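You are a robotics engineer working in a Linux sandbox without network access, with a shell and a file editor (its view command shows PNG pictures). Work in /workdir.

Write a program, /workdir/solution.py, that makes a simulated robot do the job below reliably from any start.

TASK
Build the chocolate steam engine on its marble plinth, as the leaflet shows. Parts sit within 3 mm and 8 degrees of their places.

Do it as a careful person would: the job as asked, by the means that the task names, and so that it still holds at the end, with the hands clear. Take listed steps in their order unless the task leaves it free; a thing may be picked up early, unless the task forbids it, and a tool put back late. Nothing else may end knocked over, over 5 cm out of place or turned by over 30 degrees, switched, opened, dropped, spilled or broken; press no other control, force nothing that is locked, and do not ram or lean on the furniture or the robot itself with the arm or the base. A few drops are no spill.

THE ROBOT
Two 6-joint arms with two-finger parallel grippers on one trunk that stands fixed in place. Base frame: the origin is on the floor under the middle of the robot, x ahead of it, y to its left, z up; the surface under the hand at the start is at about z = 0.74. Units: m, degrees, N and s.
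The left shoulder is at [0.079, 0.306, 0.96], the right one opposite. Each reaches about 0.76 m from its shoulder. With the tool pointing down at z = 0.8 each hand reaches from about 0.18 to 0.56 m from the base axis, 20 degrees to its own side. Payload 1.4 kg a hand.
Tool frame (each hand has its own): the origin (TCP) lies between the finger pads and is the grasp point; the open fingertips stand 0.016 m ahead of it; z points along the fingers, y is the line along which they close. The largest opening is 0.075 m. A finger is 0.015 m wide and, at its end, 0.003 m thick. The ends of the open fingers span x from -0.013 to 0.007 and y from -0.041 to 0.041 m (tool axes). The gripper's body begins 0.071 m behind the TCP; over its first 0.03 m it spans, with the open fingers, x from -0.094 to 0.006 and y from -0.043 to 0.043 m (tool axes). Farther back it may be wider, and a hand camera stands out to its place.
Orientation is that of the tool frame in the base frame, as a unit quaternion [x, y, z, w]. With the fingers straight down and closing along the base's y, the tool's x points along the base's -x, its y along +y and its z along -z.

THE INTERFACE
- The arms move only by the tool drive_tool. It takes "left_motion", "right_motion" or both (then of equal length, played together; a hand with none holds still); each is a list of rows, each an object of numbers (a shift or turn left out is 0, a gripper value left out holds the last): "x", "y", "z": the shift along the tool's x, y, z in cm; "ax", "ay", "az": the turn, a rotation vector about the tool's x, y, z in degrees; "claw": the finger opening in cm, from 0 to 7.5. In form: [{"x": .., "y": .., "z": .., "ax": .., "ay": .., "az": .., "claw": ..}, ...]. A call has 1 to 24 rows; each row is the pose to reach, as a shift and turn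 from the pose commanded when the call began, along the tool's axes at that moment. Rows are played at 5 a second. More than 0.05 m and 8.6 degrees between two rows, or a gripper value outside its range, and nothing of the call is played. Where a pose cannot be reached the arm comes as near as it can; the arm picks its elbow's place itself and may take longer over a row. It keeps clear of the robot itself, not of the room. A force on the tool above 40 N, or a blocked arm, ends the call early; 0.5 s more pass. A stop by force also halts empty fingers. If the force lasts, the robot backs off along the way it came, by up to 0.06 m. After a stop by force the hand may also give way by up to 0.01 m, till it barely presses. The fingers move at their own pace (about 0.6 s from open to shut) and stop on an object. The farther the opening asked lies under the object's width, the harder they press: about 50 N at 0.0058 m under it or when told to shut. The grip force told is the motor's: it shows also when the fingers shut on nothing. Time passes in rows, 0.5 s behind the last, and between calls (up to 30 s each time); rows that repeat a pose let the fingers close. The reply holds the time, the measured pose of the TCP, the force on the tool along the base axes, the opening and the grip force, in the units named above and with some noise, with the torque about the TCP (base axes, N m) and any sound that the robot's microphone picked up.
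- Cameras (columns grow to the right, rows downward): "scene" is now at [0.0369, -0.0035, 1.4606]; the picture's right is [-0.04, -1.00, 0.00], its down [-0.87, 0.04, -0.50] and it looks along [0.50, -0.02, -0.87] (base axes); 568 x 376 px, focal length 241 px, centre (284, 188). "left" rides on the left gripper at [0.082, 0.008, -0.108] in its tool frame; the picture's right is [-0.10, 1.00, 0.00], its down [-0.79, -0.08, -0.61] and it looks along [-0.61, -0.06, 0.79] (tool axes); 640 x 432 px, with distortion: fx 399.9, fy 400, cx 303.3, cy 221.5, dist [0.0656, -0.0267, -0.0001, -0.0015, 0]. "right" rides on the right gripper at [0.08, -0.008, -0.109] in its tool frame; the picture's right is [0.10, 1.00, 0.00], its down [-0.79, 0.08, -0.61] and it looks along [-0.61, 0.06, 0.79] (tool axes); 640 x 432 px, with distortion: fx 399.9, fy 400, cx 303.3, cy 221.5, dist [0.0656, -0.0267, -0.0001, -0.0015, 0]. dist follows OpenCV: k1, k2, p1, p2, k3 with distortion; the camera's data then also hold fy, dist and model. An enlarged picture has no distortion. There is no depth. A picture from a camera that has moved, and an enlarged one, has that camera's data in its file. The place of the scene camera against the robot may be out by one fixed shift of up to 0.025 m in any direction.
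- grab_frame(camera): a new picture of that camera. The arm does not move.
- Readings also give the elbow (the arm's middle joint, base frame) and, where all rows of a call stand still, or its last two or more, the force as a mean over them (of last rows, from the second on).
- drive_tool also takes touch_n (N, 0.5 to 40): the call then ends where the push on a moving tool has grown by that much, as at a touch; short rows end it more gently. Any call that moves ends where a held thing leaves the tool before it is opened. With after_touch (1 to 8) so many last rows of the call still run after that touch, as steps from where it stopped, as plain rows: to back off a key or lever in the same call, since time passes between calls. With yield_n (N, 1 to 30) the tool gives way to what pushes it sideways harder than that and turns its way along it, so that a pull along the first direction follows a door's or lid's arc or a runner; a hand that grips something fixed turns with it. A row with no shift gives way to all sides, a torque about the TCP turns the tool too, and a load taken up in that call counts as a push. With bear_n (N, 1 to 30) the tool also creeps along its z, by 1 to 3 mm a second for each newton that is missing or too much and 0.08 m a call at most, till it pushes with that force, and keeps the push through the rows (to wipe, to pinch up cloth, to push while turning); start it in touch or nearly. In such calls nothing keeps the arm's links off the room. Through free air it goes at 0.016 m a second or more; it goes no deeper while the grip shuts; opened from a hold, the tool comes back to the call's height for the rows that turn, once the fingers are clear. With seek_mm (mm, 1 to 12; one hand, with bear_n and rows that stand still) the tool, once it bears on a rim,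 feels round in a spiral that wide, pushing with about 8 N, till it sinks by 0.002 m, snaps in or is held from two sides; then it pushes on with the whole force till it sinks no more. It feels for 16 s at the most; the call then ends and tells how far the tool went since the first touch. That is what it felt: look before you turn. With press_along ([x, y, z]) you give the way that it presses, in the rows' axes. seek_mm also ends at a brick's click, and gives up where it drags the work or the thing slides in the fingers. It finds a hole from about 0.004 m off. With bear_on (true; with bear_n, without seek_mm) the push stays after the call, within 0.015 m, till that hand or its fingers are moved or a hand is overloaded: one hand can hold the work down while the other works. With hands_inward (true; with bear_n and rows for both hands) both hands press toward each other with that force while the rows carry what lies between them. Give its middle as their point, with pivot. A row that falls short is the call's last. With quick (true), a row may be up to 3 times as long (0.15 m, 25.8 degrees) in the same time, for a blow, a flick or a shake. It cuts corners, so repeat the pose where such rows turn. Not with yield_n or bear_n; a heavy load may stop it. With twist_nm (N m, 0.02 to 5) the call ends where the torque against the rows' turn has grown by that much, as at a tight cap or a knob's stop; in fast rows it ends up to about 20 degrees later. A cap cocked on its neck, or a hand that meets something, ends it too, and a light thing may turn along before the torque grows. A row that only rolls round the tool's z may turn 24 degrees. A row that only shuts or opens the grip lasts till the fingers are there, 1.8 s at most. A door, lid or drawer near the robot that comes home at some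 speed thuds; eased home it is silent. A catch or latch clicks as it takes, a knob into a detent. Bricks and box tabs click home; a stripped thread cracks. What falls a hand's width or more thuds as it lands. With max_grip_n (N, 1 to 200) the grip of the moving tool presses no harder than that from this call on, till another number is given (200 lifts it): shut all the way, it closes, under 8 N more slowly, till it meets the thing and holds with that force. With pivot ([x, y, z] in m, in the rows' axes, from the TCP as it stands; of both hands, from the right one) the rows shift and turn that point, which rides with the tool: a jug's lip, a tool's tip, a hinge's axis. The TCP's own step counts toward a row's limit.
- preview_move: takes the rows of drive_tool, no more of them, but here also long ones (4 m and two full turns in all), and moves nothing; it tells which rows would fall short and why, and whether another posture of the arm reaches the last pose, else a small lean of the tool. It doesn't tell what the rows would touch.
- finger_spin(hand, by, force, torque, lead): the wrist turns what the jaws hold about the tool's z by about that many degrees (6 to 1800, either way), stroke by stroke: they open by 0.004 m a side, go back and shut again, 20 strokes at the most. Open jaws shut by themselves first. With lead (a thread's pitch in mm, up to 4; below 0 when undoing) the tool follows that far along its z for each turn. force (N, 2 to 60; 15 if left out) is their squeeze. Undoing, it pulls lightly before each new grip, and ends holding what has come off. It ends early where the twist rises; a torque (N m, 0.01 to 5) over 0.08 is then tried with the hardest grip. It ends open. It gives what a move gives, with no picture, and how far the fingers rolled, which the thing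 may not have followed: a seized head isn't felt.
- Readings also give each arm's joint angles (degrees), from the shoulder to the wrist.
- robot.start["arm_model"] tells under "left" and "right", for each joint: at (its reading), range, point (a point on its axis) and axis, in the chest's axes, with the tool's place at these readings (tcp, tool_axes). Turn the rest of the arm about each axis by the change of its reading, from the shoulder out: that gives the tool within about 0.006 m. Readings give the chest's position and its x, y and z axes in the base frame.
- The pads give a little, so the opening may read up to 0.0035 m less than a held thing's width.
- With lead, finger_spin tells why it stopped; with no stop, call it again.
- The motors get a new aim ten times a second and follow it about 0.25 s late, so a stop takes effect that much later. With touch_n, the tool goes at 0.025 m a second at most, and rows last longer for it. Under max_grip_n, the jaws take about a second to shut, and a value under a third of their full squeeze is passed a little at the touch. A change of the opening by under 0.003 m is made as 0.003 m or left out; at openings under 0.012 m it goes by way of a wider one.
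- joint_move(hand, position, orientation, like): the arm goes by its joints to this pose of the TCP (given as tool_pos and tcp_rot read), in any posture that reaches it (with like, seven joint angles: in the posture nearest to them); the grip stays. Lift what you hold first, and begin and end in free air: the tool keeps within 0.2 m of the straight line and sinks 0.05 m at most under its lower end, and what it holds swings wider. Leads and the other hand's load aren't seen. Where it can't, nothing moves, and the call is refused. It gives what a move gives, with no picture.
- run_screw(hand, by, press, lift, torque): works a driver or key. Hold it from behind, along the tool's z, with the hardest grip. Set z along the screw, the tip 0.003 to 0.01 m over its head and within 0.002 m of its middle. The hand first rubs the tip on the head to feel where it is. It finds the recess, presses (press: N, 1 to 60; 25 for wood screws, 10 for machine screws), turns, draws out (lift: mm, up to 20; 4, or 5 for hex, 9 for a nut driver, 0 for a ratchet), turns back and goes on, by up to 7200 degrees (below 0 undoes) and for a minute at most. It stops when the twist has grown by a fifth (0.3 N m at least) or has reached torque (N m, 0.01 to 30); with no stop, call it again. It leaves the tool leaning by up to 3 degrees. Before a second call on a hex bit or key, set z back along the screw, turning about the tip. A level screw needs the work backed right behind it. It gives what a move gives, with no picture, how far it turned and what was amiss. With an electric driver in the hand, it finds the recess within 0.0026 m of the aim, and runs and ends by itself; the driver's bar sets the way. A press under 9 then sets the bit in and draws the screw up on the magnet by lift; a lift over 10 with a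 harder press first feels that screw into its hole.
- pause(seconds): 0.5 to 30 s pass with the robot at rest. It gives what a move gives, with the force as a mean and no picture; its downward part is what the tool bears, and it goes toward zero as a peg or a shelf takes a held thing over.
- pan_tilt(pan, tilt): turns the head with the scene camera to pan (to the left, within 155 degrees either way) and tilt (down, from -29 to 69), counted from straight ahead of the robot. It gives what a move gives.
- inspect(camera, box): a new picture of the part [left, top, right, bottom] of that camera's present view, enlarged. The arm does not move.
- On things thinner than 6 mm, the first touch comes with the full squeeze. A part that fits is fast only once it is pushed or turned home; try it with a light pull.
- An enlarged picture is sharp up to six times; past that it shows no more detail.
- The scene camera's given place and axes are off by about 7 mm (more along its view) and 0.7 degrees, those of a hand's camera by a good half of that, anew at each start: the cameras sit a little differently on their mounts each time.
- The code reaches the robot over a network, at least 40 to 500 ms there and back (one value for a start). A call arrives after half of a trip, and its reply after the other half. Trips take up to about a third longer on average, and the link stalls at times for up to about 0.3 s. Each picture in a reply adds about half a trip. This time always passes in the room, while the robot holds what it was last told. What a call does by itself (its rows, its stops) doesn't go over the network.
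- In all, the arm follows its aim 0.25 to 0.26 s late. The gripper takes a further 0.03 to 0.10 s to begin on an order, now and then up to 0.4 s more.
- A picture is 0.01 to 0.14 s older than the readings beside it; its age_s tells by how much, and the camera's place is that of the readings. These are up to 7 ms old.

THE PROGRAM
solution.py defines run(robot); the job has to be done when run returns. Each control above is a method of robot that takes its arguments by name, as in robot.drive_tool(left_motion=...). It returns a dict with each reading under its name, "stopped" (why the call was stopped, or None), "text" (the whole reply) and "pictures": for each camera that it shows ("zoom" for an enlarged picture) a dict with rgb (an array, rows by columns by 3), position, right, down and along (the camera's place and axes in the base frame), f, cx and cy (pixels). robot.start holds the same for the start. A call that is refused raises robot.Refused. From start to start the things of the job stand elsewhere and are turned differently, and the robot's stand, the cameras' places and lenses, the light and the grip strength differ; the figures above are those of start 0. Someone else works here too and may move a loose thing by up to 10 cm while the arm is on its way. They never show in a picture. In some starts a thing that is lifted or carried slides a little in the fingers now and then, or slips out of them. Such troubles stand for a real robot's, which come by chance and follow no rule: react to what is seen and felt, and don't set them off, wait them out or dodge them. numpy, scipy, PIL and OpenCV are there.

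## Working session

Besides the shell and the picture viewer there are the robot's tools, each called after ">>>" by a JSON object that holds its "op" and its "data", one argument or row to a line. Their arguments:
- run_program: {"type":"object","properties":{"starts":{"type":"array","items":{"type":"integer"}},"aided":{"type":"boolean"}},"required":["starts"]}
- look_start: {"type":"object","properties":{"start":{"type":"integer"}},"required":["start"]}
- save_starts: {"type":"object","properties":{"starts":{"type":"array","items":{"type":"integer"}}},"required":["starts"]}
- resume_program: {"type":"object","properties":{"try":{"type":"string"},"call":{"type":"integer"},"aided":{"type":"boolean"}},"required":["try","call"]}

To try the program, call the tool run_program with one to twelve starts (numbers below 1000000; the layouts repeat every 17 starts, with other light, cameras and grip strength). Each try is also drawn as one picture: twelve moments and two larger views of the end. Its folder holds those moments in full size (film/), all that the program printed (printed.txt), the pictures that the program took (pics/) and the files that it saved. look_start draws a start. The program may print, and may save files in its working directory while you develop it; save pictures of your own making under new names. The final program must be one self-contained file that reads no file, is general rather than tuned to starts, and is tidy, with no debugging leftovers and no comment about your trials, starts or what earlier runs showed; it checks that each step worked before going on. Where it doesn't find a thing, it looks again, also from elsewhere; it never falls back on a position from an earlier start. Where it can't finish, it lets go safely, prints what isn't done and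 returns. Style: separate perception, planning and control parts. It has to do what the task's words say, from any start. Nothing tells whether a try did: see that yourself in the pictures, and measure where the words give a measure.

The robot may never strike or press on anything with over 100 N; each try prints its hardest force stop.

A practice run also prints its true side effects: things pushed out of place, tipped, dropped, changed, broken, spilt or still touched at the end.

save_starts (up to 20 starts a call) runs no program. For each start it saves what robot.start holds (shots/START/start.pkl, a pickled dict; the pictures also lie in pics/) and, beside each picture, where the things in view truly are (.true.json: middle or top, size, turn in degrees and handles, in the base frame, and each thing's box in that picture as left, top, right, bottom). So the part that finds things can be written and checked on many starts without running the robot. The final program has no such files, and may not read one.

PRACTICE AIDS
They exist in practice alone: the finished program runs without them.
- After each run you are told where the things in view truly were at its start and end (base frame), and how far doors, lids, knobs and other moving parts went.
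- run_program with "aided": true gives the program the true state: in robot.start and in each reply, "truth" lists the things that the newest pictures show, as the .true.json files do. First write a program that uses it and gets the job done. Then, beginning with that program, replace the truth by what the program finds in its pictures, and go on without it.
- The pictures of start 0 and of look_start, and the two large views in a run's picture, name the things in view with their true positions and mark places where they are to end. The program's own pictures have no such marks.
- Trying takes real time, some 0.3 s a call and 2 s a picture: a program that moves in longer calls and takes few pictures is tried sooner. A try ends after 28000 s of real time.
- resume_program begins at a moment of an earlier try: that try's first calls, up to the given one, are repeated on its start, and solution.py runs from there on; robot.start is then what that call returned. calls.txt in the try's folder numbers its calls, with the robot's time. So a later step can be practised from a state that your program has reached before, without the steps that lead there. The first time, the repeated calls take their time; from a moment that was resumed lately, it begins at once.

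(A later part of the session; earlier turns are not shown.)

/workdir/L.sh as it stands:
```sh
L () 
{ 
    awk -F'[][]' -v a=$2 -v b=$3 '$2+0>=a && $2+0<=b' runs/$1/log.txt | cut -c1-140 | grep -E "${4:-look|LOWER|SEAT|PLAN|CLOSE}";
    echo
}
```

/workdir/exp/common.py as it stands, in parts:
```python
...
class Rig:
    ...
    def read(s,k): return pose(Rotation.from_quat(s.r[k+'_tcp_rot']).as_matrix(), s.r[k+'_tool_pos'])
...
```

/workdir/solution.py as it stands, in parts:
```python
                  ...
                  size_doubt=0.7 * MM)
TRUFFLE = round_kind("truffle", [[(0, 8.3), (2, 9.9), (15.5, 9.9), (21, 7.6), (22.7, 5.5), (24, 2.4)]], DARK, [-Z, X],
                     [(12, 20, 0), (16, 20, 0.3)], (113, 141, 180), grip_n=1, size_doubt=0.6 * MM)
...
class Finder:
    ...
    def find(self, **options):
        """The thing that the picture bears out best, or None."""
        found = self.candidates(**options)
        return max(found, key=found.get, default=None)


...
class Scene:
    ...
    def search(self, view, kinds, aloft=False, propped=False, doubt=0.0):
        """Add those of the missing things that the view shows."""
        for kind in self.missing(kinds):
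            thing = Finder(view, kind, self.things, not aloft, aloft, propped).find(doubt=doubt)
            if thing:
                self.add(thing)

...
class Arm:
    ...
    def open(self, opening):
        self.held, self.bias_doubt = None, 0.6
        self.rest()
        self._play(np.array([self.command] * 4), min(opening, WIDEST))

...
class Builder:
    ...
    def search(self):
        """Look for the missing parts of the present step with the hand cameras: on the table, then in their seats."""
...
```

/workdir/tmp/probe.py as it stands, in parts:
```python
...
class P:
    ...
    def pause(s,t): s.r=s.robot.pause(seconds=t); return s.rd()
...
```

```bash
cd /workdir; . ./L.sh; L 048_start105 858 925 "look|CLOSE|FROM|settle|ident|OPEN" ; L 048_start104 930 990 "look|CLOSE|FROM|settle|ident|OPEN|line"
```

```text
[ 858] OPEN 25.0 gap 25.2 moved [-3.9 -3.3 -1.7]
[ 862] look153 d=1.2mm 0.4deg sup 0.97  
[ 862] identified truffle [-4.3 -1. -1.] 1.3 views 1
[ 868] look154 d=0.8mm 0.1deg sup 0.80  
[ 868] identified truffle [-1.9 -1.2 0.6] 1.5 views 1
[ 872] look155 d=1.4mm 0.2deg sup 0.78  
[ 876] look156 d=0.6mm 0.3deg sup 0.76  
[ 877] settle True n=1 to [-0.8 -0.5 0.6] 0.2
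[ 877] FROM gap 30.0
[ 880] CLOSE gap 14.9 F 5.4 moved [1.4 0.9 -0.7]
[ 882] OPEN 30.4 gap 30.7 moved [0.2 -0.6 0.3]
[ 898] look158 d=1.5mm 0.7deg sup 0.84  
[ 902] look159 d=2.4mm 0.2deg sup 0.75  
[ 902] identified truffle [1.5 -1.2 -1.3] 9.8 views 2
[ 906] look160 d=1.6mm 0.3deg sup 0.92  
[ 910] look161 d=2.6mm 0.3deg sup 0.93  
[ 914] look162 d=2.8mm 0.5deg sup 0.90  
[ 917] settle True n=3 to [-0.6 -0.5 0.1] 0.2
[ 917] FROM gap 30.7
[ 920] CLOSE gap 16.3 F 2.5 moved [0.5 -0.5 -0.6]
[ 924] look163 d=2.0mm 0.6deg sup 0.82  held 0.77/84 [-0.3 -0.1 -0.9 1.3 -1. 0.]

[ 931] look152 d=1.3mm 0.1deg sup 0.94  held 0.98/54 [0. 0. -0. 0. -0.2 -0.]
[ 933] OPEN 25.0 gap 24.8 moved [-0.3 0.1 -0.1]
[ 934] line miss [0. 0.9 0.8] 0.4 F=[2. -1. 1.]
[ 937] look153 d=1.0mm 0.1deg sup 0.92  
[ 942] look154 d=1.9mm 0.2deg sup 0.96  
[ 942] identified truffle [-0. 0.2 -0.4] 1.0 views 1
[ 943] line miss [0.9 -0.5 1.6] 0.3 F=[1. -0. 1.]
[ 946] look155 d=0.3mm 0.0deg sup 0.96  
[ 947] line miss [-0.6 1.3 -1.7] 0.2 F=[-2. 0. -0.]
[ 950] settle False n=3 to [-1. 0.8 -1.5] 0.2
[ 953] look156 d=0.2mm 0.0deg sup 0.96  
[ 957] settle False n=4 to [-0.6 0.9 -1.3] 0.2
[ 957] FROM gap 33.3
[ 960] CLOSE gap 18.9 F 3.1 moved [-1. -1.4 0.4]
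[ 962] line miss [0.9 -1.8 0.6] 0.5 F=[1. -0. -0.]
[ 976] look158 d=1.9mm 1.3deg sup 0.98  
[ 976] identified truffle [-0.2 -0.2 0.3] 3.0 views 1
[ 977] line miss [0.1 -0.5 -0.3] 0.4 F=[2. -0. 1.]
[ 980] look159 d=0.3mm 0.1deg sup 0.98  
[ 981] line miss [0. 0.1 -0.9] 0.3 F=[-1. 1. 0.]
[ 984] look160 d=0.2mm 0.1deg sup 0.97  
[ 984] FROM gap 36.4
[ 987] CLOSE gap 20.6 F 0.8 moved [-1.1 0. 0.4]
[ 989] line miss [1.7 -0.5 3.] 0.4 F=[-0. -0. -1.]
```

```bash
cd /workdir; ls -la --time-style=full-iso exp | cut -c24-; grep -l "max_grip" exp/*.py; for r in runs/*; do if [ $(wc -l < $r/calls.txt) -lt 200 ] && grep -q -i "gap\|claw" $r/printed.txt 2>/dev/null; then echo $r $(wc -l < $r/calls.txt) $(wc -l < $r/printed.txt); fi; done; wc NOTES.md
```

```text
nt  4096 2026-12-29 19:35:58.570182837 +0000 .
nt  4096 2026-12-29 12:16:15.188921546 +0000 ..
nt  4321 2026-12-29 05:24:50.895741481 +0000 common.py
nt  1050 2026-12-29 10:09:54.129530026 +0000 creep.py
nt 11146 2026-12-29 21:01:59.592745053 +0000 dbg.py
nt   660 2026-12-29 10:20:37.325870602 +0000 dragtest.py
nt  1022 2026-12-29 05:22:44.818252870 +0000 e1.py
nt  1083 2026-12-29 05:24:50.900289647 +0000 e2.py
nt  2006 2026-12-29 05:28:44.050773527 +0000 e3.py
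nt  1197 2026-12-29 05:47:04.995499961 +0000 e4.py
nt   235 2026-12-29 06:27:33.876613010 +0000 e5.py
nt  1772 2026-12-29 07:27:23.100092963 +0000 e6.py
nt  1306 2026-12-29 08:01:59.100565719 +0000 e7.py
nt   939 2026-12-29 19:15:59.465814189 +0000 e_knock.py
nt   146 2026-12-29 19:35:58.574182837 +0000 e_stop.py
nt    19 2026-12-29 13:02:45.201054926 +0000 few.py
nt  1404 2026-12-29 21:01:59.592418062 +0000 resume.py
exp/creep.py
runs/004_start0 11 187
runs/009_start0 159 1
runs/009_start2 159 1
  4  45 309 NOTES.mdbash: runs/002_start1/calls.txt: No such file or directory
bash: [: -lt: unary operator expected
```

```bash
cd /workdir; cat exp/creep.py; for r in runs/*; do grep -l "creep\|CREEP" $r/log.txt $r/printed.txt 2>/dev/null; done; for r in runs/0[12]*; do grep -q "max_grip_n" $r/solution.py 2>/dev/null && grep -l "creep" $r/solution.py; done | head
```

```text
import pickle
np.set_printoptions(precision=1,suppress=True,linewidth=200)
def run(robot):
    rig=Rig(robot); rng=np.random.default_rng(1); out=[]
    for side in SIDES:
      arm=Arm(rig,side)
      for k in range(9):
        tilt=(0,30,50,20,45,10,55,35,25)[k]*DEG; r=(.35,.5,.62,.45,.58,.3,.66,.55,.4)[k]
        T=pose(rot((np.pi/2-tilt)*Y)@rot(rng.uniform(-1.3,1.3)*X)@TOOL_AT_ZERO,[.06+r,ARM_BASE[side][1]+rng.uniform(-.1,.1),.88])
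        arm.travel(arm.model.joints(drawn_back(T,HOVER))[0],[],30*MM)
        arm.line(drawn_back(T,27*MM)); arm.settle(drawn_back(T,27*MM),2*MM,2*MM); arm.line(T); arm.settle(T,1*MM,1*MM)
        P=arm.tool; c=(arm.command-arm.reading)[:3,3]*1e3; b=arm.bias[:3]*1e3
        arm._play(np.array([arm.reading]*3)); m1=(arm.tool-P)[:3,3]*1e3
        arm._play(np.array([arm.command]*2),20*MM,max_grip_n=10); m2=(arm.tool-P)[:3,3]*1e3
        arm._play(np.array([arm.command]*2),0,max_grip_n=10); m3=(arm.tool-P)[:3,3]*1e3
        out.append(np.r_[c,b,m1,m2,m3])
    pickle.dump(np.array(out),open('out.pkl','wb'))
runs/020_start16/solution.py
runs/020_start2/solution.py
runs/020_start4/solution.py
runs/020_start7/solution.py
runs/021_start1/solution.py
runs/021_start10/solution.py
runs/021_start15/solution.py
runs/021_start16/solution.py
runs/021_start2/solution.py
runs/021_start4/solution.py
```

```bash
cd /workdir; python3 - <<'E'
import glob,re,os
last=None
for r in sorted(glob.glob('runs/*/solution.py')):
    s=open(r).read()
    m=re.search(r'    def close\(self.*?(?=\n    def )',s,re.S)
    t=m.group(0) if m else None
    g=re.search(r'grip_n=([\d.]+)',s[s.find('TRUFFLE ='):s.find('TRUFFLE =')+400]) if 'TRUFFLE =' in s else None
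    key=(t,g and g.group(1))
    if key!=last and t: print('#',r,key[1]); print(t)
    last=key
E
for r in runs/0[23]*; do [ -f $r/log.txt ] && grep -i "^\[.*\] *\(GRIP\|SQUEEZE\|JAW\|STEP\)" $r/log.txt | head -3; done | head
```

```text
# runs/010_start4/solution.py None
    def close(self, force):
        self._drive(np.array([self.reading] * 2), 0, max_grip_n=force)
        self.rig.call("pause", seconds=0.5)

# runs/014_start1/solution.py None
    def close(self, force):
        self._play(np.array([self.command] * 2), 0, max_grip_n=force)
        self.rig.call("pause", seconds=0.5)
        self.command_doubt = 0.7

# runs/015_start14/solution.py None
    def close(self, force):
        self._play(np.array([self.command] * 2), 0, max_grip_n=force)
        self.rig.call("pause", seconds=0.5)
        self.bias_doubt = 0.7

# runs/020_start16/solution.py None
    def close(self, force):
        self.rest()
        self._play(np.array([self.command] * 2), 0, max_grip_n=force)
        self.rig.call("pause", seconds=0.5)
        self.bias_doubt = 0.7

# runs/024_start10/solution.py None
    def close(self, force):
        self.rest()
        self._play(np.array([self.command] * 2), 0, max_grip_n=force)
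        self.rig.call("pause", seconds=0.5)
        self.bias_doubt = 0.7

# runs/028_start18/solution.py None
    def close(self, force):
        self.rest()
        self._play(np.array([self.command] * 2), 0, max_grip_n=force)
        self.rig.call("pause", seconds=0.5)
        self.bias_doubt = 0.7

# runs/040_start25/solution.py None
    def close(self, force):
        self.rest()
        self._play(np.array([self.command] * 2), 0, max_grip_n=force)
        self.rig.call("pause", seconds=0.5)
        self.bias_doubt = 0.7

# runs/044_start73/solution.py 1
    def close(self, force):
        self.rest()
        self._play(np.array([self.command] * 2), 0, max_grip_n=force)
        self.rig.call("pause", seconds=0.5)
        self.bias_doubt = 0.7
```

```bash
cd /workdir; cat > solution.py <<'E'
import numpy as np
def run(robot):
    def go(mm,n=1,rows=None,**k):
        r=robot.drive_tool(left_motion=rows or [dict(claw=mm/10)]*n,**k); return r
    def show(tag,r,t0): print(tag,f"{r['left_finger_gap']*1e3:.1f} F{r['left_grasp_force']} dt{r['t']-t0:.1f}",end=' | ')
    def watch(tag,mm,n=1,rows=None,**k):
        t0=robot.pause(seconds=0.5)['t']; r=go(mm,n,rows,**k); show(tag,r,t0); r=robot.pause(seconds=1.5); show('',r,t0)
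    for lim in (200,1,4,7.9,9):
        print('\nlimit',lim)
        for a,b in ((30.35,18.35),(30.35,19.35),(30.35,17.35),(21.35,18.35),(21.35,19.35),(22.35,18.35),(23.35,18.35)):
            go(50,max_grip_n=200); r=go(a,2); print(f"  from {r['left_finger_gap']*1e3:.1f}",end=' ')
            watch(f'to {b}',b,max_grip_n=lim); print()
    print('timing of the shut')
    for lim in (1,4,7.9,9):
        for n in (1,2,3,4,6):
            go(70,2,max_grip_n=200)
            t0=robot.pause(seconds=0.5)['t']; r=go(0,rows=[dict(x=0.02*(i+1),claw=0) for i in range(n)],max_grip_n=lim); show(f'lim{lim} n{n}',r,t0)
            for i in range(3): r=robot.pause(seconds=0.5); show('',r,t0)
            print()
E
```

```text
(no output)
```

>>> {"op": "run_program", "data": {
  "starts": [105],
  "aided": true
}}

```text
start 105: the program ran to its end; ended at 550 s after 295 calls; force stops 0; side effects: none; picture: runs/049_start105/film.png
truly, at the start (base frame, m): marble track plinth middle [0.401, 0.135, 0.774], turned 7.0 degrees; chocolate wheelset middle [0.489, 0.493, 0.763], turned 154.0 degrees; chocolate wheelset middle [0.485, 0.263, 0.76], turned 144.0 degrees; chocolate wheelset middle [0.684, 0.2, 0.757], turned -56.0 degrees; chocolate footplate middle [0.58, 0.399, 0.755], turned -90.0 degrees; chocolate boiler middle [0.687, 0.098, 0.768], turned 169.0 degrees; chocolate funnel middle [0.353, 0.023, 0.758], turned -106.0 degrees; steam dome middle [0.592, -0.097, 0.757], turned 77.0 degrees; sand dome middle [0.552, -0.016, 0.748], turned -136.0 degrees; chocolate cab middle [0.585, 0.085, 0.768], turned -46.0 degrees; cab roof middle [0.52, 0.577, 0.749], turned 123.0 degrees; coal bunker middle [0.492, -0.089, 0.756], turned -171.0 degrees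; coal truffle middle [0.508, 0.018, 0.752], turned 10.0 degrees; coal truffle middle [0.555, -0.184, 0.758], turned -164.0 degrees; parts board middle [0.574, -0.225, 0.743], turned -78.0 degrees; parts board middle [0.58, 0.395, 0.745], turned -90.0 degrees
truly, at the end (base frame, m): marble track plinth middle [0.401, 0.135, 0.774], turned 7.0 degrees; chocolate wheelset middle [0.489, 0.493, 0.763], turned 154.0 degrees; chocolate wheelset middle [0.485, 0.263, 0.76], turned 144.0 degrees; chocolate wheelset middle [0.684, 0.2, 0.757], turned -56.0 degrees; chocolate footplate middle [0.58, 0.399, 0.755], turned -90.0 degrees; chocolate boiler middle [0.687, 0.098, 0.768], turned 169.0 degrees; chocolate funnel middle [0.353, 0.023, 0.758], turned -106.0 degrees; steam dome middle [0.592, -0.097, 0.757], turned 77.0 degrees; sand dome middle [0.552, -0.016, 0.748], turned -136.0 degrees; chocolate cab middle [0.585, 0.085, 0.768], turned -46.0 degrees; cab roof middle [0.52, 0.577, 0.749], turned 123.0 degrees; coal bunker middle [0.492, -0.089, 0.756], turned -171.0 degrees; coal truffle middle [0.508, 0.018, 0.752], turned 10.0 degrees; coal truffle middle [0.555, -0.184, 0.758], turned -164.0 degrees; parts board middle [0.574, -0.225, 0.743], turned -78.0 degrees; parts board middle [0.58, 0.395, 0.745], turned -90.0 degrees
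om 30.2 to 18.35 17.3 F0.0 dt2.2 |  17.3 F0.1 dt4.6 | 
  from 30.2 to 19.35 20.2 F0.0 dt1.6 |  20.2 F0.0 dt4.0 | 
  from 30.2 to 17.35 17.3 F0.0 dt1.7 |  17.3 F0.1 dt4.2 | 
  from 21.1 to 18.35 17.3 F0.1 dt1.1 |  17.3 F0.0 dt3.5 | 
  from 21.1 to 19.35 18.2 F0.1 dt1.6 |  18.2 F0.0 dt4.1 | 
  from 22.1 to 18.35 19.2 F0.0 dt1.6 |  19.2 F0.1 dt4.1 | 
  from 23.3 to 18.35 19.2 F0.0 dt1.2 |  19.2 F0.1 dt3.6 | 

limit 9
  from 30.2 to 18.35 17.3 F0.1 dt2.5 |  17.3 F0.0 dt4.9 | 
  from 30.2 to 19.35 20.2 F0.0 dt1.5 |  20.2 F0.1 dt4.0 | 
  from 30.2 to 17.35 17.3 F0.0 dt1.8 |  17.3 F0.2 dt4.2 | 
  from 21.4 to 18.35 17.3 F0.1 dt1.1 |  17.3 F0.1 dt3.5 | 
  from 21.4 to 19.35 18.2 F0.2 dt1.2 |  18.2 F0.1 dt3.6 | 
  from 22.3 to 18.35 18.2 F0.0 dt1.7 |  18.2 F0.0 dt4.1 | 
  from 23.3 to 18.35 19.2 F0.1 dt1.2 |  19.2 F0.0 dt3.6 | 
timing of the shut
lim1 n1 0.0 F39.4 dt5.3 |  0.0 F39.3 dt6.8 |  0.0 F39.3 dt8.1 |  0.0 F39.5 dt9.6 | 
lim1 n2 0.0 F0.2 dt5.5 |  0.0 F0.1 dt6.9 |  0.0 F0.0 dt8.4 |  0.0 F0.0 dt9.8 | 
lim1 n3 0.0 F0.1 dt5.8 |  0.0 F0.2 dt7.2 |  0.0 F0.1 dt8.6 |  0.0 F0.1 dt10.0 | 
lim1 n4 0.0 F0.1 dt6.0 |  0.0 F0.0 dt7.4 |  0.0 F0.0 dt8.8 |  0.0 F0.1 dt10.4 | 
lim1 n6 0.0 F0.2 dt6.4 |  0.0 F0.0 dt7.8 |  0.0 F0.0 dt9.2 |  0.0 F0.0 dt10.6 | 
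lim4 n1 0.7 F0.0 dt5.3 |  0.7 F0.1 dt6.8 |  0.7 F0.1 dt8.2 |  0.7 F0.2 dt9.6 | 
lim4 n2 0.0 F33.0 dt5.5 |  0.0 F32.6 dt6.8 |  0.0 F32.6 dt8.3 |  0.0 F32.7 dt9.7 | 
lim4 n3 0.0 F0.0 dt5.8 |  0.0 F0.0 dt7.2 |  0.0 F0.1 dt8.6 |  0.0 F0.1 dt10.1 | 
lim4 n4 0.0 F39.4 dt5.9 |  0.0 F39.4 dt7.3 |  0.0 F39.4 dt8.8 |  0.0 F39.4 dt10.2 | 
lim4 n6 0.0 F19.6 dt6.4 |  0.0 F19.9 dt7.7 |  0.0 F21.1 dt9.1 |  0.0 F20.1 dt10.6 | 
lim7.9 n1 0.0 F6.4 dt5.4 |  0.0 F5.9 dt6.8 |  0.0 F6.0 dt8.2 |  0.0 F6.2 dt9.7 | 
lim7.9 n2 0.0 F0.1 dt5.6 |  0.0 F0.0 dt7.0 |  0.0 F0.0 dt8.4 |  0.0 F0.2 dt9.8 | 
lim7.9 n3 1.0 F0.1 dt5.7 |  1.0 F0.0 dt7.2 |  1.0 F0.1 dt8.6 |  1.0 F0.0 dt10.0 | 
lim7.9 n4 0.0 F0.1 dt5.9 |  0.0 F0.1 dt7.3 |  0.0 F0.1 dt8.7 |  0.0 F0.1 dt10.1 | 
lim7.9 n6 0.0 F0.1 dt6.3 |  0.0 F0.0 dt7.7 |  0.0 F0.1 dt9.1 |  0.0 F0.0 dt10.6 | 
lim9 n1 0.0 F39.6 dt5.3 |  0.0 F39.8 dt6.8 |  0.0 F39.2 dt8.2 |  0.0 F39.0 dt9.6 | 
lim9 n2 0.0 F40.0 dt5.5 |  0.0 F39.4 dt7.0 |  0.0 F39.5 dt8.4 |  0.0 F39.6 dt9.9 | 
lim9 n3 0.0 F39.2 dt5.7 |  0.0 F39.1 dt7.1 |  0.0 F39.5 dt8.6 |  0.0 F39.5 dt10.0 | 
lim9 n4 0.2 F0.1 dt5.9 |  0.2 F0.1 dt7.3 |  0.2 F0.1 dt8.7 |  0.2 F0.1 dt10.1 | 
lim9 n6 0.0 F0.1 dt6.3 |  0.0 F0.1 dt7.8 |  0.0 F0.0 dt9.2 |  0.0 F0.1 dt10.6 |
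```

```bash
cd /workdir; head -42 runs/049_start105/printed.txt | cut -c1-70
```

```text
limit 200
  from 30.0 to 18.35 18.0 F0.1 dt1.3 |  18.0 F0.1 dt3.7 | 
  from 30.0 to 19.35 19.0 F0.0 dt1.3 |  19.0 F0.0 dt3.8 | 
  from 30.0 to 17.35 17.0 F0.1 dt1.3 |  17.0 F0.1 dt3.7 | 
  from 21.1 to 18.35 18.0 F0.1 dt1.7 |  18.0 F0.0 dt4.0 | 
  from 21.1 to 19.35 21.1 F0.0 dt1.1 |  21.1 F0.0 dt3.5 | 
  from 22.1 to 18.35 18.0 F0.1 dt1.1 |  18.0 F0.1 dt3.5 | 
  from 23.0 to 18.35 18.0 F0.1 dt1.4 |  18.0 F0.1 dt3.8 | 

limit 1
  from 30.0 to 18.35 18.0 F0.0 dt1.5 |  18.0 F0.0 dt3.9 | 
  from 30.0 to 19.35 18.0 F0.0 dt1.8 |  18.0 F0.0 dt4.1 | 
  from 30.0 to 17.35 17.0 F0.0 dt1.7 |  17.0 F0.1 dt4.1 | 
  from 21.1 to 18.35 17.0 F0.0 dt1.1 |  17.0 F0.1 dt3.5 | 
  from 21.1 to 19.35 18.0 F0.1 dt1.2 |  18.0 F0.0 dt3.6 | 
  from 22.1 to 18.35 18.0 F0.0 dt1.6 |  18.0 F0.1 dt4.0 | 
  from 23.0 to 18.35 19.0 F0.0 dt1.1 |  19.0 F0.0 dt3.5 | 

limit 4
  from 30.0 to 18.35 18.0 F0.2 dt1.5 |  18.0 F0.1 dt3.9 | 
  from 30.0 to 19.35 20.2 F0.0 dt1.5 |  20.2 F0.0 dt3.9 | 
  from 30.0 to 17.35 18.2 F0.1 dt1.6 |  18.2 F0.0 dt4.0 | 
  from 21.1 to 18.35 17.3 F0.1 dt1.7 |  17.3 F0.0 dt4.1 | 
  from 21.1 to 19.35 17.3 F0.2 dt1.2 |  20.2 F0.0 dt3.6 | 
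  from 22.1 to 18.35 18.2 F0.0 dt1.6 |  18.2 F0.0 dt4.0 | 
  from 23.3 to 18.35 19.2 F0.1 dt1.1 |  19.2 F0.0 dt3.5 | 

limit 7.9
  from 30.2 to 18.35 17.3 F0.0 dt2.2 |  17.3 F0.1 dt4.6 | 
  from 30.2 to 19.35 20.2 F0.0 dt1.6 |  20.2 F0.0 dt4.0 | 
  from 30.2 to 17.35 17.3 F0.0 dt1.7 |  17.3 F0.1 dt4.2 | 
  from 21.1 to 18.35 17.3 F0.1 dt1.1 |  17.3 F0.0 dt3.5 | 
  from 21.1 to 19.35 18.2 F0.1 dt1.6 |  18.2 F0.0 dt4.1 | 
  from 22.1 to 18.35 19.2 F0.0 dt1.6 |  19.2 F0.1 dt4.1 | 
  from 23.3 to 18.35 19.2 F0.0 dt1.2 |  19.2 F0.1 dt3.6 | 

limit 9
  from 30.2 to 18.35 17.3 F0.1 dt2.5 |  17.3 F0.0 dt4.9 | 
  from 30.2 to 19.35 20.2 F0.0 dt1.5 |  20.2 F0.1 dt4.0 | 
  from 30.2 to 17.35 17.3 F0.0 dt1.8 |  17.3 F0.2 dt4.2 | 
  from 21.4 to 18.35 17.3 F0.1 dt1.1 |  17.3 F0.1 dt3.5 | 
```

```bash
cd /workdir; cat > solution.py <<'E'
import numpy as np
def run(robot):
    def go(mm,n=1,**k): return robot.drive_tool(left_motion=[dict(claw=mm/10)]*n,**k)
    def s(r): return f"{r['left_finger_gap']*1e3:.1f}/{r['left_grasp_force']}"
    print(s(robot.start))
    for rep in range(2):
        for b in (20.5,20,19.75,19.5,19.25,19,18.75,18.5,18.25):
            r0=go(b+4,2,max_grip_n=200); r=go(b,2); r2=robot.pause(seconds=0.5); print(b,s(r0),s(r),s(r2),end=' | ')
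        print()
    for rep in range(6):
        r0=go(30,2); r=go(18.5,2); print(s(r0),s(r),end=' | ')
    print()
    for b in (20,19.5,19,18.5):
        r0=go(b+4,2); r=go(b,2); print(b,s(r0),s(r),end=' | ')
    go(30,2)
E
```

```text
(no output)
```

>>> {"op": "resume_program", "data": {
  "try": "048_start105",
  "call": 877,
  "aided": true
}}

```text
start 105: the program ran to its end; ended at 1601 s after 75 calls; force stops 0; side effects: loco coal1 broken; picture: runs/050_start105/film.png
truly, at the start (base frame, m): marble track plinth middle [0.401, 0.135, 0.774], turned 7.0 degrees; chocolate wheelset middle [0.489, 0.493, 0.763], turned 154.0 degrees; chocolate wheelset middle [0.485, 0.263, 0.76], turned 144.0 degrees; chocolate wheelset middle [0.684, 0.2, 0.757], turned -56.0 degrees; chocolate footplate middle [0.58, 0.399, 0.755], turned -90.0 degrees; chocolate boiler middle [0.687, 0.098, 0.768], turned 169.0 degrees; chocolate funnel middle [0.353, 0.023, 0.758], turned -106.0 degrees; steam dome middle [0.592, -0.097, 0.757], turned 77.0 degrees; sand dome middle [0.552, -0.016, 0.748], turned -136.0 degrees; chocolate cab middle [0.585, 0.085, 0.768], turned -46.0 degrees; cab roof middle [0.52, 0.577, 0.749], turned 123.0 degrees; coal bunker middle [0.492, -0.089, 0.756], turned -171.0 degrees; coal truffle middle [0.508, 0.018, 0.752], turned 10.0 degrees; coal truffle middle [0.555, -0.184, 0.758], turned -164.0 degrees; parts board middle [0.574, -0.225, 0.743], turned -78.0 degrees; parts board middle [0.58, 0.395, 0.745], turned -90.0 degrees
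truly, at the end (base frame, m): marble track plinth middle [0.401, 0.135, 0.774], turned 7.0 degrees; chocolate wheelset middle [0.394, 0.134, 0.782], turned -173.0 degrees; chocolate footplate middle [0.397, 0.134, 0.81], turned 8.0 degrees; chocolate boiler middle [0.367, 0.13, 0.838], turned 7.0 degrees; chocolate funnel middle [0.335, 0.125, 0.876], turned -99.0 degrees; sand dome middle [0.393, 0.132, 0.866], turned -84.0 degrees; chocolate lamp middle [0.308, 0.122, 0.82], turned -69.0 degrees; chocolate cab middle [0.439, 0.139, 0.838], turned 8.0 degrees; cab roof middle [0.52, 0.577, 0.749], turned 123.0 degrees; coal truffle middle [0.476, 0.155, 0.835], turned -133.0 degrees; parts board middle [0.574, -0.225, 0.743], turned -78.0 degrees; parts board middle [0.58, 0.395, 0.745], turned -90.0 degrees
30.0/0.0
20.5 25.0/0.0 20.9/0.0 20.9/0.1 | 20 24.0/0.2 19.9/0.0 19.9/0.0 | 19.75 24.0/0.1 19.9/0.1 19.9/0.0 | 19.5 24.0/0.0 19.9/0.0 19.9/0.1 | 19.25 22.8/0.1 19.2/1.5 19.2/1.1 | 19 23.0/0.1 19.2/0.4 19.2/0.5 | 18.75 22.1/0.1 17.8/6.6 17.8/6.9 | 18.5 22.8/0.1 18.2/0.1 18.2/0.0 | 18.25 22.3/0.0 18.2/0.0 18.2/0.1 | 
20.5 24.2/0.1 20.4/0.1 20.4/0.1 | 20 24.2/0.1 20.4/0.0 20.4/0.1 | 19.75 23.3/0.1 19.2/0.0 19.2/0.1 | 19.5 23.3/0.0 19.2/0.0 19.2/0.0 | 19.25 23.3/0.0 19.2/0.1 19.2/0.1 | 19 23.3/0.0 19.2/0.0 19.2/0.0 | 18.75 22.3/0.0 18.2/0.1 18.2/0.1 | 18.5 22.3/0.1 18.2/0.1 18.2/0.0 | 18.25 22.3/0.0 18.2/0.0 18.2/0.2 | 
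30.2/0.1 18.2/0.0 | 30.2/0.0 18.2/0.1 | 30.2/0.0 18.2/0.1 | 30.2/0.0 18.2/0.1 | 30.2/0.1 18.2/0.1 | 30.2/0.1 18.2/0.1 | 
20 24.2/0.1 20.4/0.0 | 19.5 23.3/0.1 19.2/0.1 | 19 23.3/0.0 19.2/0.2 | 18.5 22.3/0.0 18.2/0.1 |
```

```bash
cd /workdir; cat > solution.py <<'E'
import numpy as np
def run(robot):
    def go(mm,n=1,**k): return robot.drive_tool(left_motion=[dict(claw=mm/10)]*n,**k)
    def s(r): return f"{r['left_finger_gap']*1e3:.2f}/{r['left_grasp_force']}"
    print(s(robot.start))
    for b in (21,20,19,19,19,20,19):
        r0=go(b+6,2,max_grip_n=200); r=go(b,2); r2=robot.pause(seconds=0.5); print(b,s(r0),s(r),s(r2),end=' | ')
    print(r['text'])
    go(30,2)
E
```

```text
(no output)
```

>>> {"op": "resume_program", "data": {
  "try": "048_start105",
  "call": 877
}}

```text
start 105: the program ran to its end; ended at 1524 s after 22 calls; force stops 0; side effects: loco coal1 broken; picture: runs/051_start105/film.png
truly, at the start (base frame, m): marble track plinth middle [0.401, 0.135, 0.774], turned 7.0 degrees; chocolate wheelset middle [0.489, 0.493, 0.763], turned 154.0 degrees; chocolate wheelset middle [0.485, 0.263, 0.76], turned 144.0 degrees; chocolate wheelset middle [0.684, 0.2, 0.757], turned -56.0 degrees; chocolate footplate middle [0.58, 0.399, 0.755], turned -90.0 degrees; chocolate boiler middle [0.687, 0.098, 0.768], turned 169.0 degrees; chocolate funnel middle [0.353, 0.023, 0.758], turned -106.0 degrees; steam dome middle [0.592, -0.097, 0.757], turned 77.0 degrees; sand dome middle [0.552, -0.016, 0.748], turned -136.0 degrees; chocolate cab middle [0.585, 0.085, 0.768], turned -46.0 degrees; cab roof middle [0.52, 0.577, 0.749], turned 123.0 degrees; coal bunker middle [0.492, -0.089, 0.756], turned -171.0 degrees; coal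 truffle middle [0.508, 0.018, 0.752], turned 10.0 degrees; coal truffle middle [0.555, -0.184, 0.758], turned -164.0 degrees; parts board middle [0.574, -0.225, 0.743], turned -78.0 degrees; parts board middle [0.58, 0.395, 0.745], turned -90.0 degrees
truly, at the end (base frame, m): marble track plinth middle [0.401, 0.135, 0.774], turned 7.0 degrees; chocolate wheelset middle [0.394, 0.134, 0.782], turned -173.0 degrees; chocolate wheelset middle [0.345, 0.127, 0.782], turned 7.0 degrees; chocolate footplate middle [0.397, 0.134, 0.81], turned 8.0 degrees; chocolate boiler middle [0.367, 0.13, 0.838], turned 7.0 degrees; chocolate funnel middle [0.335, 0.125, 0.876], turned -99.0 degrees; chocolate lamp middle [0.308, 0.122, 0.82], turned -69.0 degrees; cab roof middle [0.52, 0.577, 0.749], turned 123.0 degrees; coal truffle middle [0.395, 0.008, 0.752], turned 31.0 degrees; parts board middle [0.574, -0.225, 0.743], turned -78.0 degrees; parts board middle [0.58, 0.395, 0.745], turned -90.0 degrees
30.00/0.0
21 26.90/0.0 20.90/0.0 20.90/0.1 | 20 25.90/0.2 19.90/0.0 19.90/0.0 | 19 25.00/0.1 19.20/0.8 19.20/1.0 | 19 25.20/0.0 19.20/0.6 19.20/1.1 | 19 25.20/0.1 18.70/0.0 18.70/0.0 | 20 25.70/0.1 19.70/0.0 19.70/0.0 | 19 24.70/0.1 18.70/0.0 18.70/0.1 | t: 1521.1
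left_tool_pos: [0.3902, 0.0044, 0.7711]
left_tcp_rot: [0.958, 0.286, 0.003, 0.017]
left_ft_force: [-0.4, -1.0, 0.7]
left_mean force: [-0.1, 0.16, -0.24]
left_wrist_torque: [0.01, -0.01, 0.02]
left_finger_gap: 0.0187
left_grasp_force: 0.0
left_joint angles: [47.2, 46.2, 0.0, 89.0, 42.9, 89.5, -99.6]
left_elbow: [0.2031, 0.1449, 1.1431]
right_tool_pos: [0.2119, -0.4186, 1.1513]
right_tcp_rot: [0.307, 0.887, -0.114, 0.325]
right_ft_force: [-0.7, 0.5, -0.6]
right_mean force: [0.19, 0.45, -0.06]
right_wrist_torque: [-0.01, -0.03, -0.02]
right_finger_gap: 0.0252
right_grasp_force: 0.1
right_joint angles: [-37.7, -29.9, 0.0, 90.0, 79.6, 90.4, 0.3]
right_elbow: [-0.0281, -0.2321, 1.1889]
left joints allow a turn about the tool's z of: [10.0, -220.0]
chest position: [0.0002, 0.0001, 0.96]
chest axes: [[1.0, 0.0, 0.0], [0.0, 1.0, 0.0], [0.0, 0.0, 1.0]]
head pan, tilt: [0.0, 56.0]
```

```bash
cd /workdir; cat > solution.py <<'E'
def run(robot):
    robot.pause(seconds=0.5)
E
```

```text
(no output)
```

>>> {"op": "resume_program", "data": {
  "try": "048_start105",
  "call": 877
}}

```text
start 105: the program ran to its end; ended at 1489 s after 1 calls; force stops 0; side effects: none; picture: runs/052_start105/film.png
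truly, at the start (base frame, m): marble track plinth middle [0.401, 0.135, 0.774], turned 7.0 degrees; chocolate wheelset middle [0.489, 0.493, 0.763], turned 154.0 degrees; chocolate wheelset middle [0.485, 0.263, 0.76], turned 144.0 degrees; chocolate wheelset middle [0.684, 0.2, 0.757], turned -56.0 degrees; chocolate footplate middle [0.58, 0.399, 0.755], turned -90.0 degrees; chocolate boiler middle [0.687, 0.098, 0.768], turned 169.0 degrees; chocolate funnel middle [0.353, 0.023, 0.758], turned -106.0 degrees; steam dome middle [0.592, -0.097, 0.757], turned 77.0 degrees; sand dome middle [0.552, -0.016, 0.748], turned -136.0 degrees; chocolate cab middle [0.585, 0.085, 0.768], turned -46.0 degrees; cab roof middle [0.52, 0.577, 0.749], turned 123.0 degrees; coal bunker middle [0.492, -0.089, 0.756], turned -171.0 degrees; coal truffle middle [0.508, 0.018, 0.752], turned 10.0 degrees; coal truffle middle [0.555, -0.184, 0.758], turned -164.0 degrees; parts board middle [0.574, -0.225, 0.743], turned -78.0 degrees; parts board middle [0.58, 0.395, 0.745], turned -90.0 degrees
truly, at the end (base frame, m): marble track plinth middle [0.401, 0.135, 0.774], turned 7.0 degrees; chocolate wheelset middle [0.394, 0.134, 0.782], turned -173.0 degrees; chocolate wheelset middle [0.345, 0.127, 0.782], turned 7.0 degrees; chocolate footplate middle [0.397, 0.134, 0.81], turned 8.0 degrees; chocolate boiler middle [0.367, 0.13, 0.838], turned 7.0 degrees; chocolate funnel middle [0.335, 0.125, 0.876], turned -99.0 degrees; chocolate lamp middle [0.308, 0.122, 0.82], turned -69.0 degrees; cab roof middle [0.52, 0.577, 0.749], turned 123.0 degrees; coal truffle middle [0.395, 0.009, 0.752], turned 31.0 degrees; parts board middle [0.574, -0.225, 0.743], turned -78.0 degrees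; parts board middle [0.58, 0.395, 0.745], turned -90.0 degrees
```

```bash
cd /workdir; cat > solution.py <<'E'
import numpy as np, collections
def run(robot):
    def go(mm,n=1,**k): return robot.drive_tool(left_motion=[dict(claw=mm/10)]*n,**k)
    g=lambda r:r['left_finger_gap']*1e3
    for lim,a,d,n in ((200,25,6,2),(200,25,6,1),(200,22,3,1),(200,22,3.35,2),(1,21,3,1),(1,21,2,1),(1,21,2.5,2),(1,24,5,1),(1,24,6,1),(1,30,12,1),(1,30,11,1),(1,30,11,2)):
        out=[];base=[]
        for i in range(40):
            r0=go(a,2,max_grip_n=200); r=go(g(r0)-d,n,max_grip_n=lim); out.append(round(g(r0)-g(r),1)); base.append(round(g(r0),1))
        print(lim,a,d,n,sorted(collections.Counter(out).items()),'from',sorted(collections.Counter(base).items()))
E
```

```text
(no output)
```

>>> {"op": "resume_program", "data": {
  "try": "049_start105",
  "call": 1
}}

```text
start 105: the program ran to its end; ended at 1394 s after 960 calls; force stops 0; side effects: none; picture: runs/053_start105/film.png
truly, at the start (base frame, m): marble track plinth middle [0.401, 0.135, 0.774], turned 7.0 degrees; chocolate wheelset middle [0.489, 0.493, 0.763], turned 154.0 degrees; chocolate wheelset middle [0.485, 0.263, 0.76], turned 144.0 degrees; chocolate wheelset middle [0.684, 0.2, 0.757], turned -56.0 degrees; chocolate footplate middle [0.58, 0.399, 0.755], turned -90.0 degrees; chocolate boiler middle [0.687, 0.098, 0.768], turned 169.0 degrees; chocolate funnel middle [0.353, 0.023, 0.758], turned -106.0 degrees; steam dome middle [0.592, -0.097, 0.757], turned 77.0 degrees; sand dome middle [0.552, -0.016, 0.748], turned -136.0 degrees; chocolate cab middle [0.585, 0.085, 0.768], turned -46.0 degrees; cab roof middle [0.52, 0.577, 0.749], turned 123.0 degrees;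 coal bunker middle [0.492, -0.089, 0.756], turned -171.0 degrees; coal truffle middle [0.508, 0.018, 0.752], turned 10.0 degrees; coal truffle middle [0.555, -0.184, 0.758], turned -164.0 degrees; parts board middle [0.574, -0.225, 0.743], turned -78.0 degrees; parts board middle [0.58, 0.395, 0.745], turned -90.0 degrees
truly, at the end (base frame, m): marble track plinth middle [0.401, 0.135, 0.774], turned 7.0 degrees; chocolate wheelset middle [0.489, 0.493, 0.763], turned 154.0 degrees; chocolate wheelset middle [0.485, 0.263, 0.76], turned 144.0 degrees; chocolate wheelset middle [0.684, 0.2, 0.757], turned -56.0 degrees; chocolate footplate middle [0.58, 0.399, 0.755], turned -90.0 degrees; chocolate boiler middle [0.687, 0.098, 0.768], turned 169.0 degrees; chocolate funnel middle [0.353, 0.023, 0.758], turned -106.0 degrees; steam dome middle [0.592, -0.097, 0.757], turned 77.0 degrees; sand dome middle [0.552, -0.016, 0.748], turned -136.0 degrees; chocolate cab middle [0.585, 0.085, 0.768], turned -46.0 degrees; cab roof middle [0.52, 0.577, 0.749], turned 123.0 degrees; coal bunker middle [0.492, -0.089, 0.756], turned -171.0 degrees; coal truffle middle [0.508, 0.018, 0.752], turned 10.0 degrees; coal truffle middle [0.555, -0.184, 0.758], turned -164.0 degrees; parts board middle [0.574, -0.225, 0.743], turned -78.0 degrees; parts board middle [0.58, 0.395, 0.745], turned -90.0 degrees
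200 25 6 2 [(6.0, 40)] from [(25.0, 40)]
200 25 6 1 [(6.0, 40)] from [(25.0, 40)]
200 22 3 1 [(3.1, 40)] from [(22.1, 40)]
200 22 3.35 2 [(3.1, 40)] from [(22.1, 40)]
1 21 3 1 [(3.1, 7), (4.1, 33)] from [(21.1, 39), (22.1, 1)]
1 21 2 1 [(0.9, 2), (1.0, 3), (1.2, 2), (2.8, 1), (3.1, 8), (3.2, 1), (3.8, 2), (3.9, 1), (4.0, 1), (4.1, 16), (4.3, 3)] from [(20.4, 3), (20.6, 7), (20.9, 6), (21.1, 13), (21.4, 10), (22.1, 1)]
1 21 2.5 2 [(2.9, 10), (3.8, 30)] from [(21.1, 40)]
1 24 5 1 [(5.8, 1), (6.0, 7), (6.9, 12), (7.0, 14), (7.2, 6)] from [(23.5, 6), (23.8, 3), (24.0, 11), (24.2, 7), (24.5, 13)]
1 24 6 1 [(5.7, 1), (6.0, 10), (6.9, 21), (7.2, 8)] from [(24.2, 30), (24.5, 10)]
1 30 12 1 [(11.7, 1), (12.0, 13), (12.9, 4), (13.0, 15), (13.2, 7)] from [(29.5, 8), (29.8, 16), (30.5, 16)]
1 30 11 1 [(11.8, 1), (12.0, 9), (12.9, 8), (13.0, 20), (13.2, 2)] from [(29.5, 2), (29.8, 4), (30.0, 21), (30.2, 10), (30.5, 3)]
1 30 11 2 [(11.8, 1), (12.0, 10), (12.9, 4), (13.0, 6), (13.2, 19)] from [(29.5, 7), (29.8, 6), (30.0, 14), (30.2, 5), (30.5, 8)]
```

```bash
cd /workdir; cat > tmp/grip.py <<'E'
import numpy as np, collections
def run(robot):
    def go(mm,n=1,**k): return robot.drive_tool(left_motion=[dict(claw=mm/10)]*n,**k)
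    g=lambda r:r['left_finger_gap']*1e3
    out=[]
    for i in range(N):
        r0=go(FROM,2,max_grip_n=200); r=go(TARGET(g(r0)),ROWS,max_grip_n=LIM); r2=robot.pause(seconds=0.5)
        out.append((round(g(r0),1),round(g(r2),1),r2['left_grasp_force'],round(r['t']-r0['t'],1)))
        if g(r2)<STOP: break
    print(len(out),' '.join('%s>%s/%s(%s)'%o for o in out[:14]),'...',' '.join('%s>%s/%s(%s)'%o for o in out[14:][-6:]))
    c=collections.defaultdict(list)
    for a,b,f,t in out: c[(a,b)].append(f)
    print(*[f'{a}>{b}:{len(f)}x{min(f)}-{max(f)}' for (a,b),f in sorted(c.items())])
    go(30,2,max_grip_n=200)
E
(echo "N,FROM,ROWS,LIM,STOP=120,30.35,2,1,16.9; TARGET=lambda a:0"; cat tmp/grip.py) > solution.py
```

```text
(no output)
```

>>> {"op": "resume_program", "data": {
  "try": "048_start105",
  "call": 877
}}

```text
start 105: the program ran to its end; ended at 1494 s after 4 calls; force stops 0; side effects: loco coal1 broken; picture: runs/054_start105/film.png
truly, at the start (base frame, m): marble track plinth middle [0.401, 0.135, 0.774], turned 7.0 degrees; chocolate wheelset middle [0.489, 0.493, 0.763], turned 154.0 degrees; chocolate wheelset middle [0.485, 0.263, 0.76], turned 144.0 degrees; chocolate wheelset middle [0.684, 0.2, 0.757], turned -56.0 degrees; chocolate footplate middle [0.58, 0.399, 0.755], turned -90.0 degrees; chocolate boiler middle [0.687, 0.098, 0.768], turned 169.0 degrees; chocolate funnel middle [0.353, 0.023, 0.758], turned -106.0 degrees; steam dome middle [0.592, -0.097, 0.757], turned 77.0 degrees; sand dome middle [0.552, -0.016, 0.748], turned -136.0 degrees; chocolate cab middle [0.585, 0.085, 0.768], turned -46.0 degrees; cab roof middle [0.52, 0.577, 0.749], turned 123.0 degrees; coal bunker middle [0.492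, -0.089, 0.756], turned -171.0 degrees; coal truffle middle [0.508, 0.018, 0.752], turned 10.0 degrees; coal truffle middle [0.555, -0.184, 0.758], turned -164.0 degrees; parts board middle [0.574, -0.225, 0.743], turned -78.0 degrees; parts board middle [0.58, 0.395, 0.745], turned -90.0 degrees
truly, at the end (base frame, m): marble track plinth middle [0.401, 0.135, 0.774], turned 7.0 degrees; chocolate wheelset middle [0.394, 0.134, 0.782], turned -173.0 degrees; chocolate wheelset middle [0.345, 0.127, 0.782], turned 7.0 degrees; chocolate footplate middle [0.397, 0.134, 0.81], turned 8.0 degrees; chocolate boiler middle [0.367, 0.13, 0.838], turned 7.0 degrees; chocolate funnel middle [0.335, 0.125, 0.876], turned -99.0 degrees; chocolate lamp middle [0.308, 0.122, 0.82], turned -69.0 degrees; cab roof middle [0.52, 0.577, 0.749], turned 123.0 degrees; coal truffle middle [0.395, 0.009, 0.752], turned 31.0 degrees; parts board middle [0.574, -0.225, 0.743], turned -78.0 degrees; parts board middle [0.58, 0.395, 0.745], turned -90.0 degrees
1 30.0>14.9/5.2(2.6) ... 
30.0>14.9:1x5.2-5.2
```

```bash
cd /workdir; sed -i 's/^    out=\[\]$/    out=[]\n    for i in range(DUMMY): go(36,2,max_grip_n=200); go(FROM,2,max_grip_n=200)/' tmp/grip.py; (echo "DUMMY,N,FROM,ROWS,LIM,STOP=3,120,30.35,2,1,16.9; TARGET=lambda a:0"; cat tmp/grip.py) > solution.py
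```

```text
(no output)
```

>>> {"op": "resume_program", "data": {
  "try": "048_start105",
  "call": 877
}}

```text
start 105: the program ran to its end; ended at 1544 s after 34 calls; force stops 0; side effects: none; picture: runs/055_start105/film.png
truly, at the start (base frame, m): marble track plinth middle [0.401, 0.135, 0.774], turned 7.0 degrees; chocolate wheelset middle [0.489, 0.493, 0.763], turned 154.0 degrees; chocolate wheelset middle [0.485, 0.263, 0.76], turned 144.0 degrees; chocolate wheelset middle [0.684, 0.2, 0.757], turned -56.0 degrees; chocolate footplate middle [0.58, 0.399, 0.755], turned -90.0 degrees; chocolate boiler middle [0.687, 0.098, 0.768], turned 169.0 degrees; chocolate funnel middle [0.353, 0.023, 0.758], turned -106.0 degrees; steam dome middle [0.592, -0.097, 0.757], turned 77.0 degrees; sand dome middle [0.552, -0.016, 0.748], turned -136.0 degrees; chocolate cab middle [0.585, 0.085, 0.768], turned -46.0 degrees; cab roof middle [0.52, 0.577, 0.749], turned 123.0 degrees; coal bunker middle [0.492, -0.089, 0.756], turned -171.0 degrees; coal truffle middle [0.508, 0.018, 0.752], turned 10.0 degrees; coal truffle middle [0.555, -0.184, 0.758], turned -164.0 degrees; parts board middle [0.574, -0.225, 0.743], turned -78.0 degrees; parts board middle [0.58, 0.395, 0.745], turned -90.0 degrees
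truly, at the end (base frame, m): marble track plinth middle [0.401, 0.135, 0.774], turned 7.0 degrees; chocolate wheelset middle [0.394, 0.134, 0.782], turned -173.0 degrees; chocolate wheelset middle [0.345, 0.127, 0.782], turned 7.0 degrees; chocolate footplate middle [0.397, 0.134, 0.81], turned 8.0 degrees; chocolate boiler middle [0.367, 0.13, 0.838], turned 7.0 degrees; chocolate funnel middle [0.335, 0.125, 0.876], turned -99.0 degrees; chocolate lamp middle [0.308, 0.122, 0.82], turned -69.0 degrees; cab roof middle [0.52, 0.577, 0.749], turned 123.0 degrees; coal truffle middle [0.395, 0.008, 0.752], turned 31.0 degrees; parts board middle [0.574, -0.225, 0.743], turned -78.0 degrees; parts board middle [0.58, 0.395, 0.745], turned -90.0 degrees
9 30.0>18.5/2.8(2.3) 30.5>18.2/3.9(2.1) 30.2>18.0/4.3(2.2) 30.0>18.7/3.1(1.9) 30.7>19.0/1.4(2.1) 30.0>18.0/5.1(2.1) 30.0>18.5/2.4(2.1) 30.5>19.0/2.1(2.1) 30.0>16.1/4.6(2.6) ... 
30.0>16.1:1x4.6-4.6 30.0>18.0:1x5.1-5.1 30.0>18.5:2x2.4-2.8 30.0>18.7:1x3.1-3.1 30.2>18.0:1x4.3-4.3 30.5>18.2:1x3.9-3.9 30.5>19.0:1x2.1-2.1 30.7>19.0:1x1.4-1.4
```

```bash
cd /workdir; (echo "DUMMY,N,FROM,ROWS,LIM,STOP=0,150,30.6,2,1,16.9; TARGET=lambda a:a-11"; cat tmp/grip.py) > solution.py
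```

```text
(no output)
```

>>> {"op": "resume_program", "data": {
  "try": "048_start105",
  "call": 877
}}

```text
start 105: the program ran to its end; ended at 2205 s after 451 calls; force stops 0; side effects: none; picture: runs/056_start105/film.png
truly, at the start (base frame, m): marble track plinth middle [0.401, 0.135, 0.774], turned 7.0 degrees; chocolate wheelset middle [0.489, 0.493, 0.763], turned 154.0 degrees; chocolate wheelset middle [0.485, 0.263, 0.76], turned 144.0 degrees; chocolate wheelset middle [0.684, 0.2, 0.757], turned -56.0 degrees; chocolate footplate middle [0.58, 0.399, 0.755], turned -90.0 degrees; chocolate boiler middle [0.687, 0.098, 0.768], turned 169.0 degrees; chocolate funnel middle [0.353, 0.023, 0.758], turned -106.0 degrees; steam dome middle [0.592, -0.097, 0.757], turned 77.0 degrees; sand dome middle [0.552, -0.016, 0.748], turned -136.0 degrees; chocolate cab middle [0.585, 0.085, 0.768], turned -46.0 degrees; cab roof middle [0.52, 0.577, 0.749], turned 123.0 degrees; coal bunker middle [0.492, -0.089, 0.756], turned -171.0 degrees; coal truffle middle [0.508, 0.018, 0.752], turned 10.0 degrees; coal truffle middle [0.555, -0.184, 0.758], turned -164.0 degrees; parts board middle [0.574, -0.225, 0.743], turned -78.0 degrees; parts board middle [0.58, 0.395, 0.745], turned -90.0 degrees
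truly, at the end (base frame, m): marble track plinth middle [0.401, 0.135, 0.774], turned 7.0 degrees; chocolate wheelset middle [0.394, 0.134, 0.782], turned -173.0 degrees; chocolate wheelset middle [0.345, 0.127, 0.782], turned 7.0 degrees; chocolate footplate middle [0.397, 0.134, 0.81], turned 8.0 degrees; chocolate boiler middle [0.367, 0.13, 0.838], turned 7.0 degrees; chocolate funnel middle [0.335, 0.125, 0.876], turned -99.0 degrees; chocolate lamp middle [0.308, 0.122, 0.82], turned -69.0 degrees; cab roof middle [0.52, 0.577, 0.749], turned 123.0 degrees; coal truffle middle [0.396, 0.009, 0.752], turned 36.0 degrees; parts board middle [0.574, -0.225, 0.743], turned -78.0 degrees; parts board middle [0.58, 0.395, 0.745], turned -90.0 degrees
150 30.0>18.0/5.3(1.7) 31.0>18.5/2.4(1.7) 30.5>19.0/1.8(1.7) 31.0>18.5/2.8(1.7) 30.5>18.2/3.2(1.8) 30.2>18.0/4.7(2.0) 30.0>18.0/4.5(1.9) 31.0>19.2/0.8(1.8) 30.2>18.0/4.6(1.9) 31.2>18.7/3.1(1.7) 30.7>19.0/1.4(1.9) 31.0>18.5/2.9(2.0) 30.5>18.2/3.3(1.9) 30.2>18.0/4.7(2.0) ... 30.2>18.0/4.2(1.9) 31.2>19.2/0.4(1.7) 30.2>18.0/4.3(1.9) 31.2>18.5/2.5(1.7) 30.5>18.7/1.3(1.9) 30.7>18.5/2.6(1.8)
30.0>18.0:12x4.4-5.3 30.0>18.7:8x2.1-2.7 30.2>18.0:34x3.2-5.2 30.2>18.2:6x4.0-4.6 30.2>18.7:9x1.9-2.7 30.5>18.2:9x3.2-4.6 30.5>18.7:1x1.3-1.3 30.5>19.0:1x1.8-1.8 30.7>18.2:24x2.9-4.2 30.7>18.5:6x2.6-3.5 30.7>19.0:6x1.3-1.9 31.0>18.5:5x2.4-3.7 31.0>18.7:6x2.5-3.0 31.0>19.2:2x0.8-0.8 31.2>18.5:1x2.5-2.5 31.2>18.7:12x2.2-3.3 31.2>19.2:8x0.2-0.9
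```

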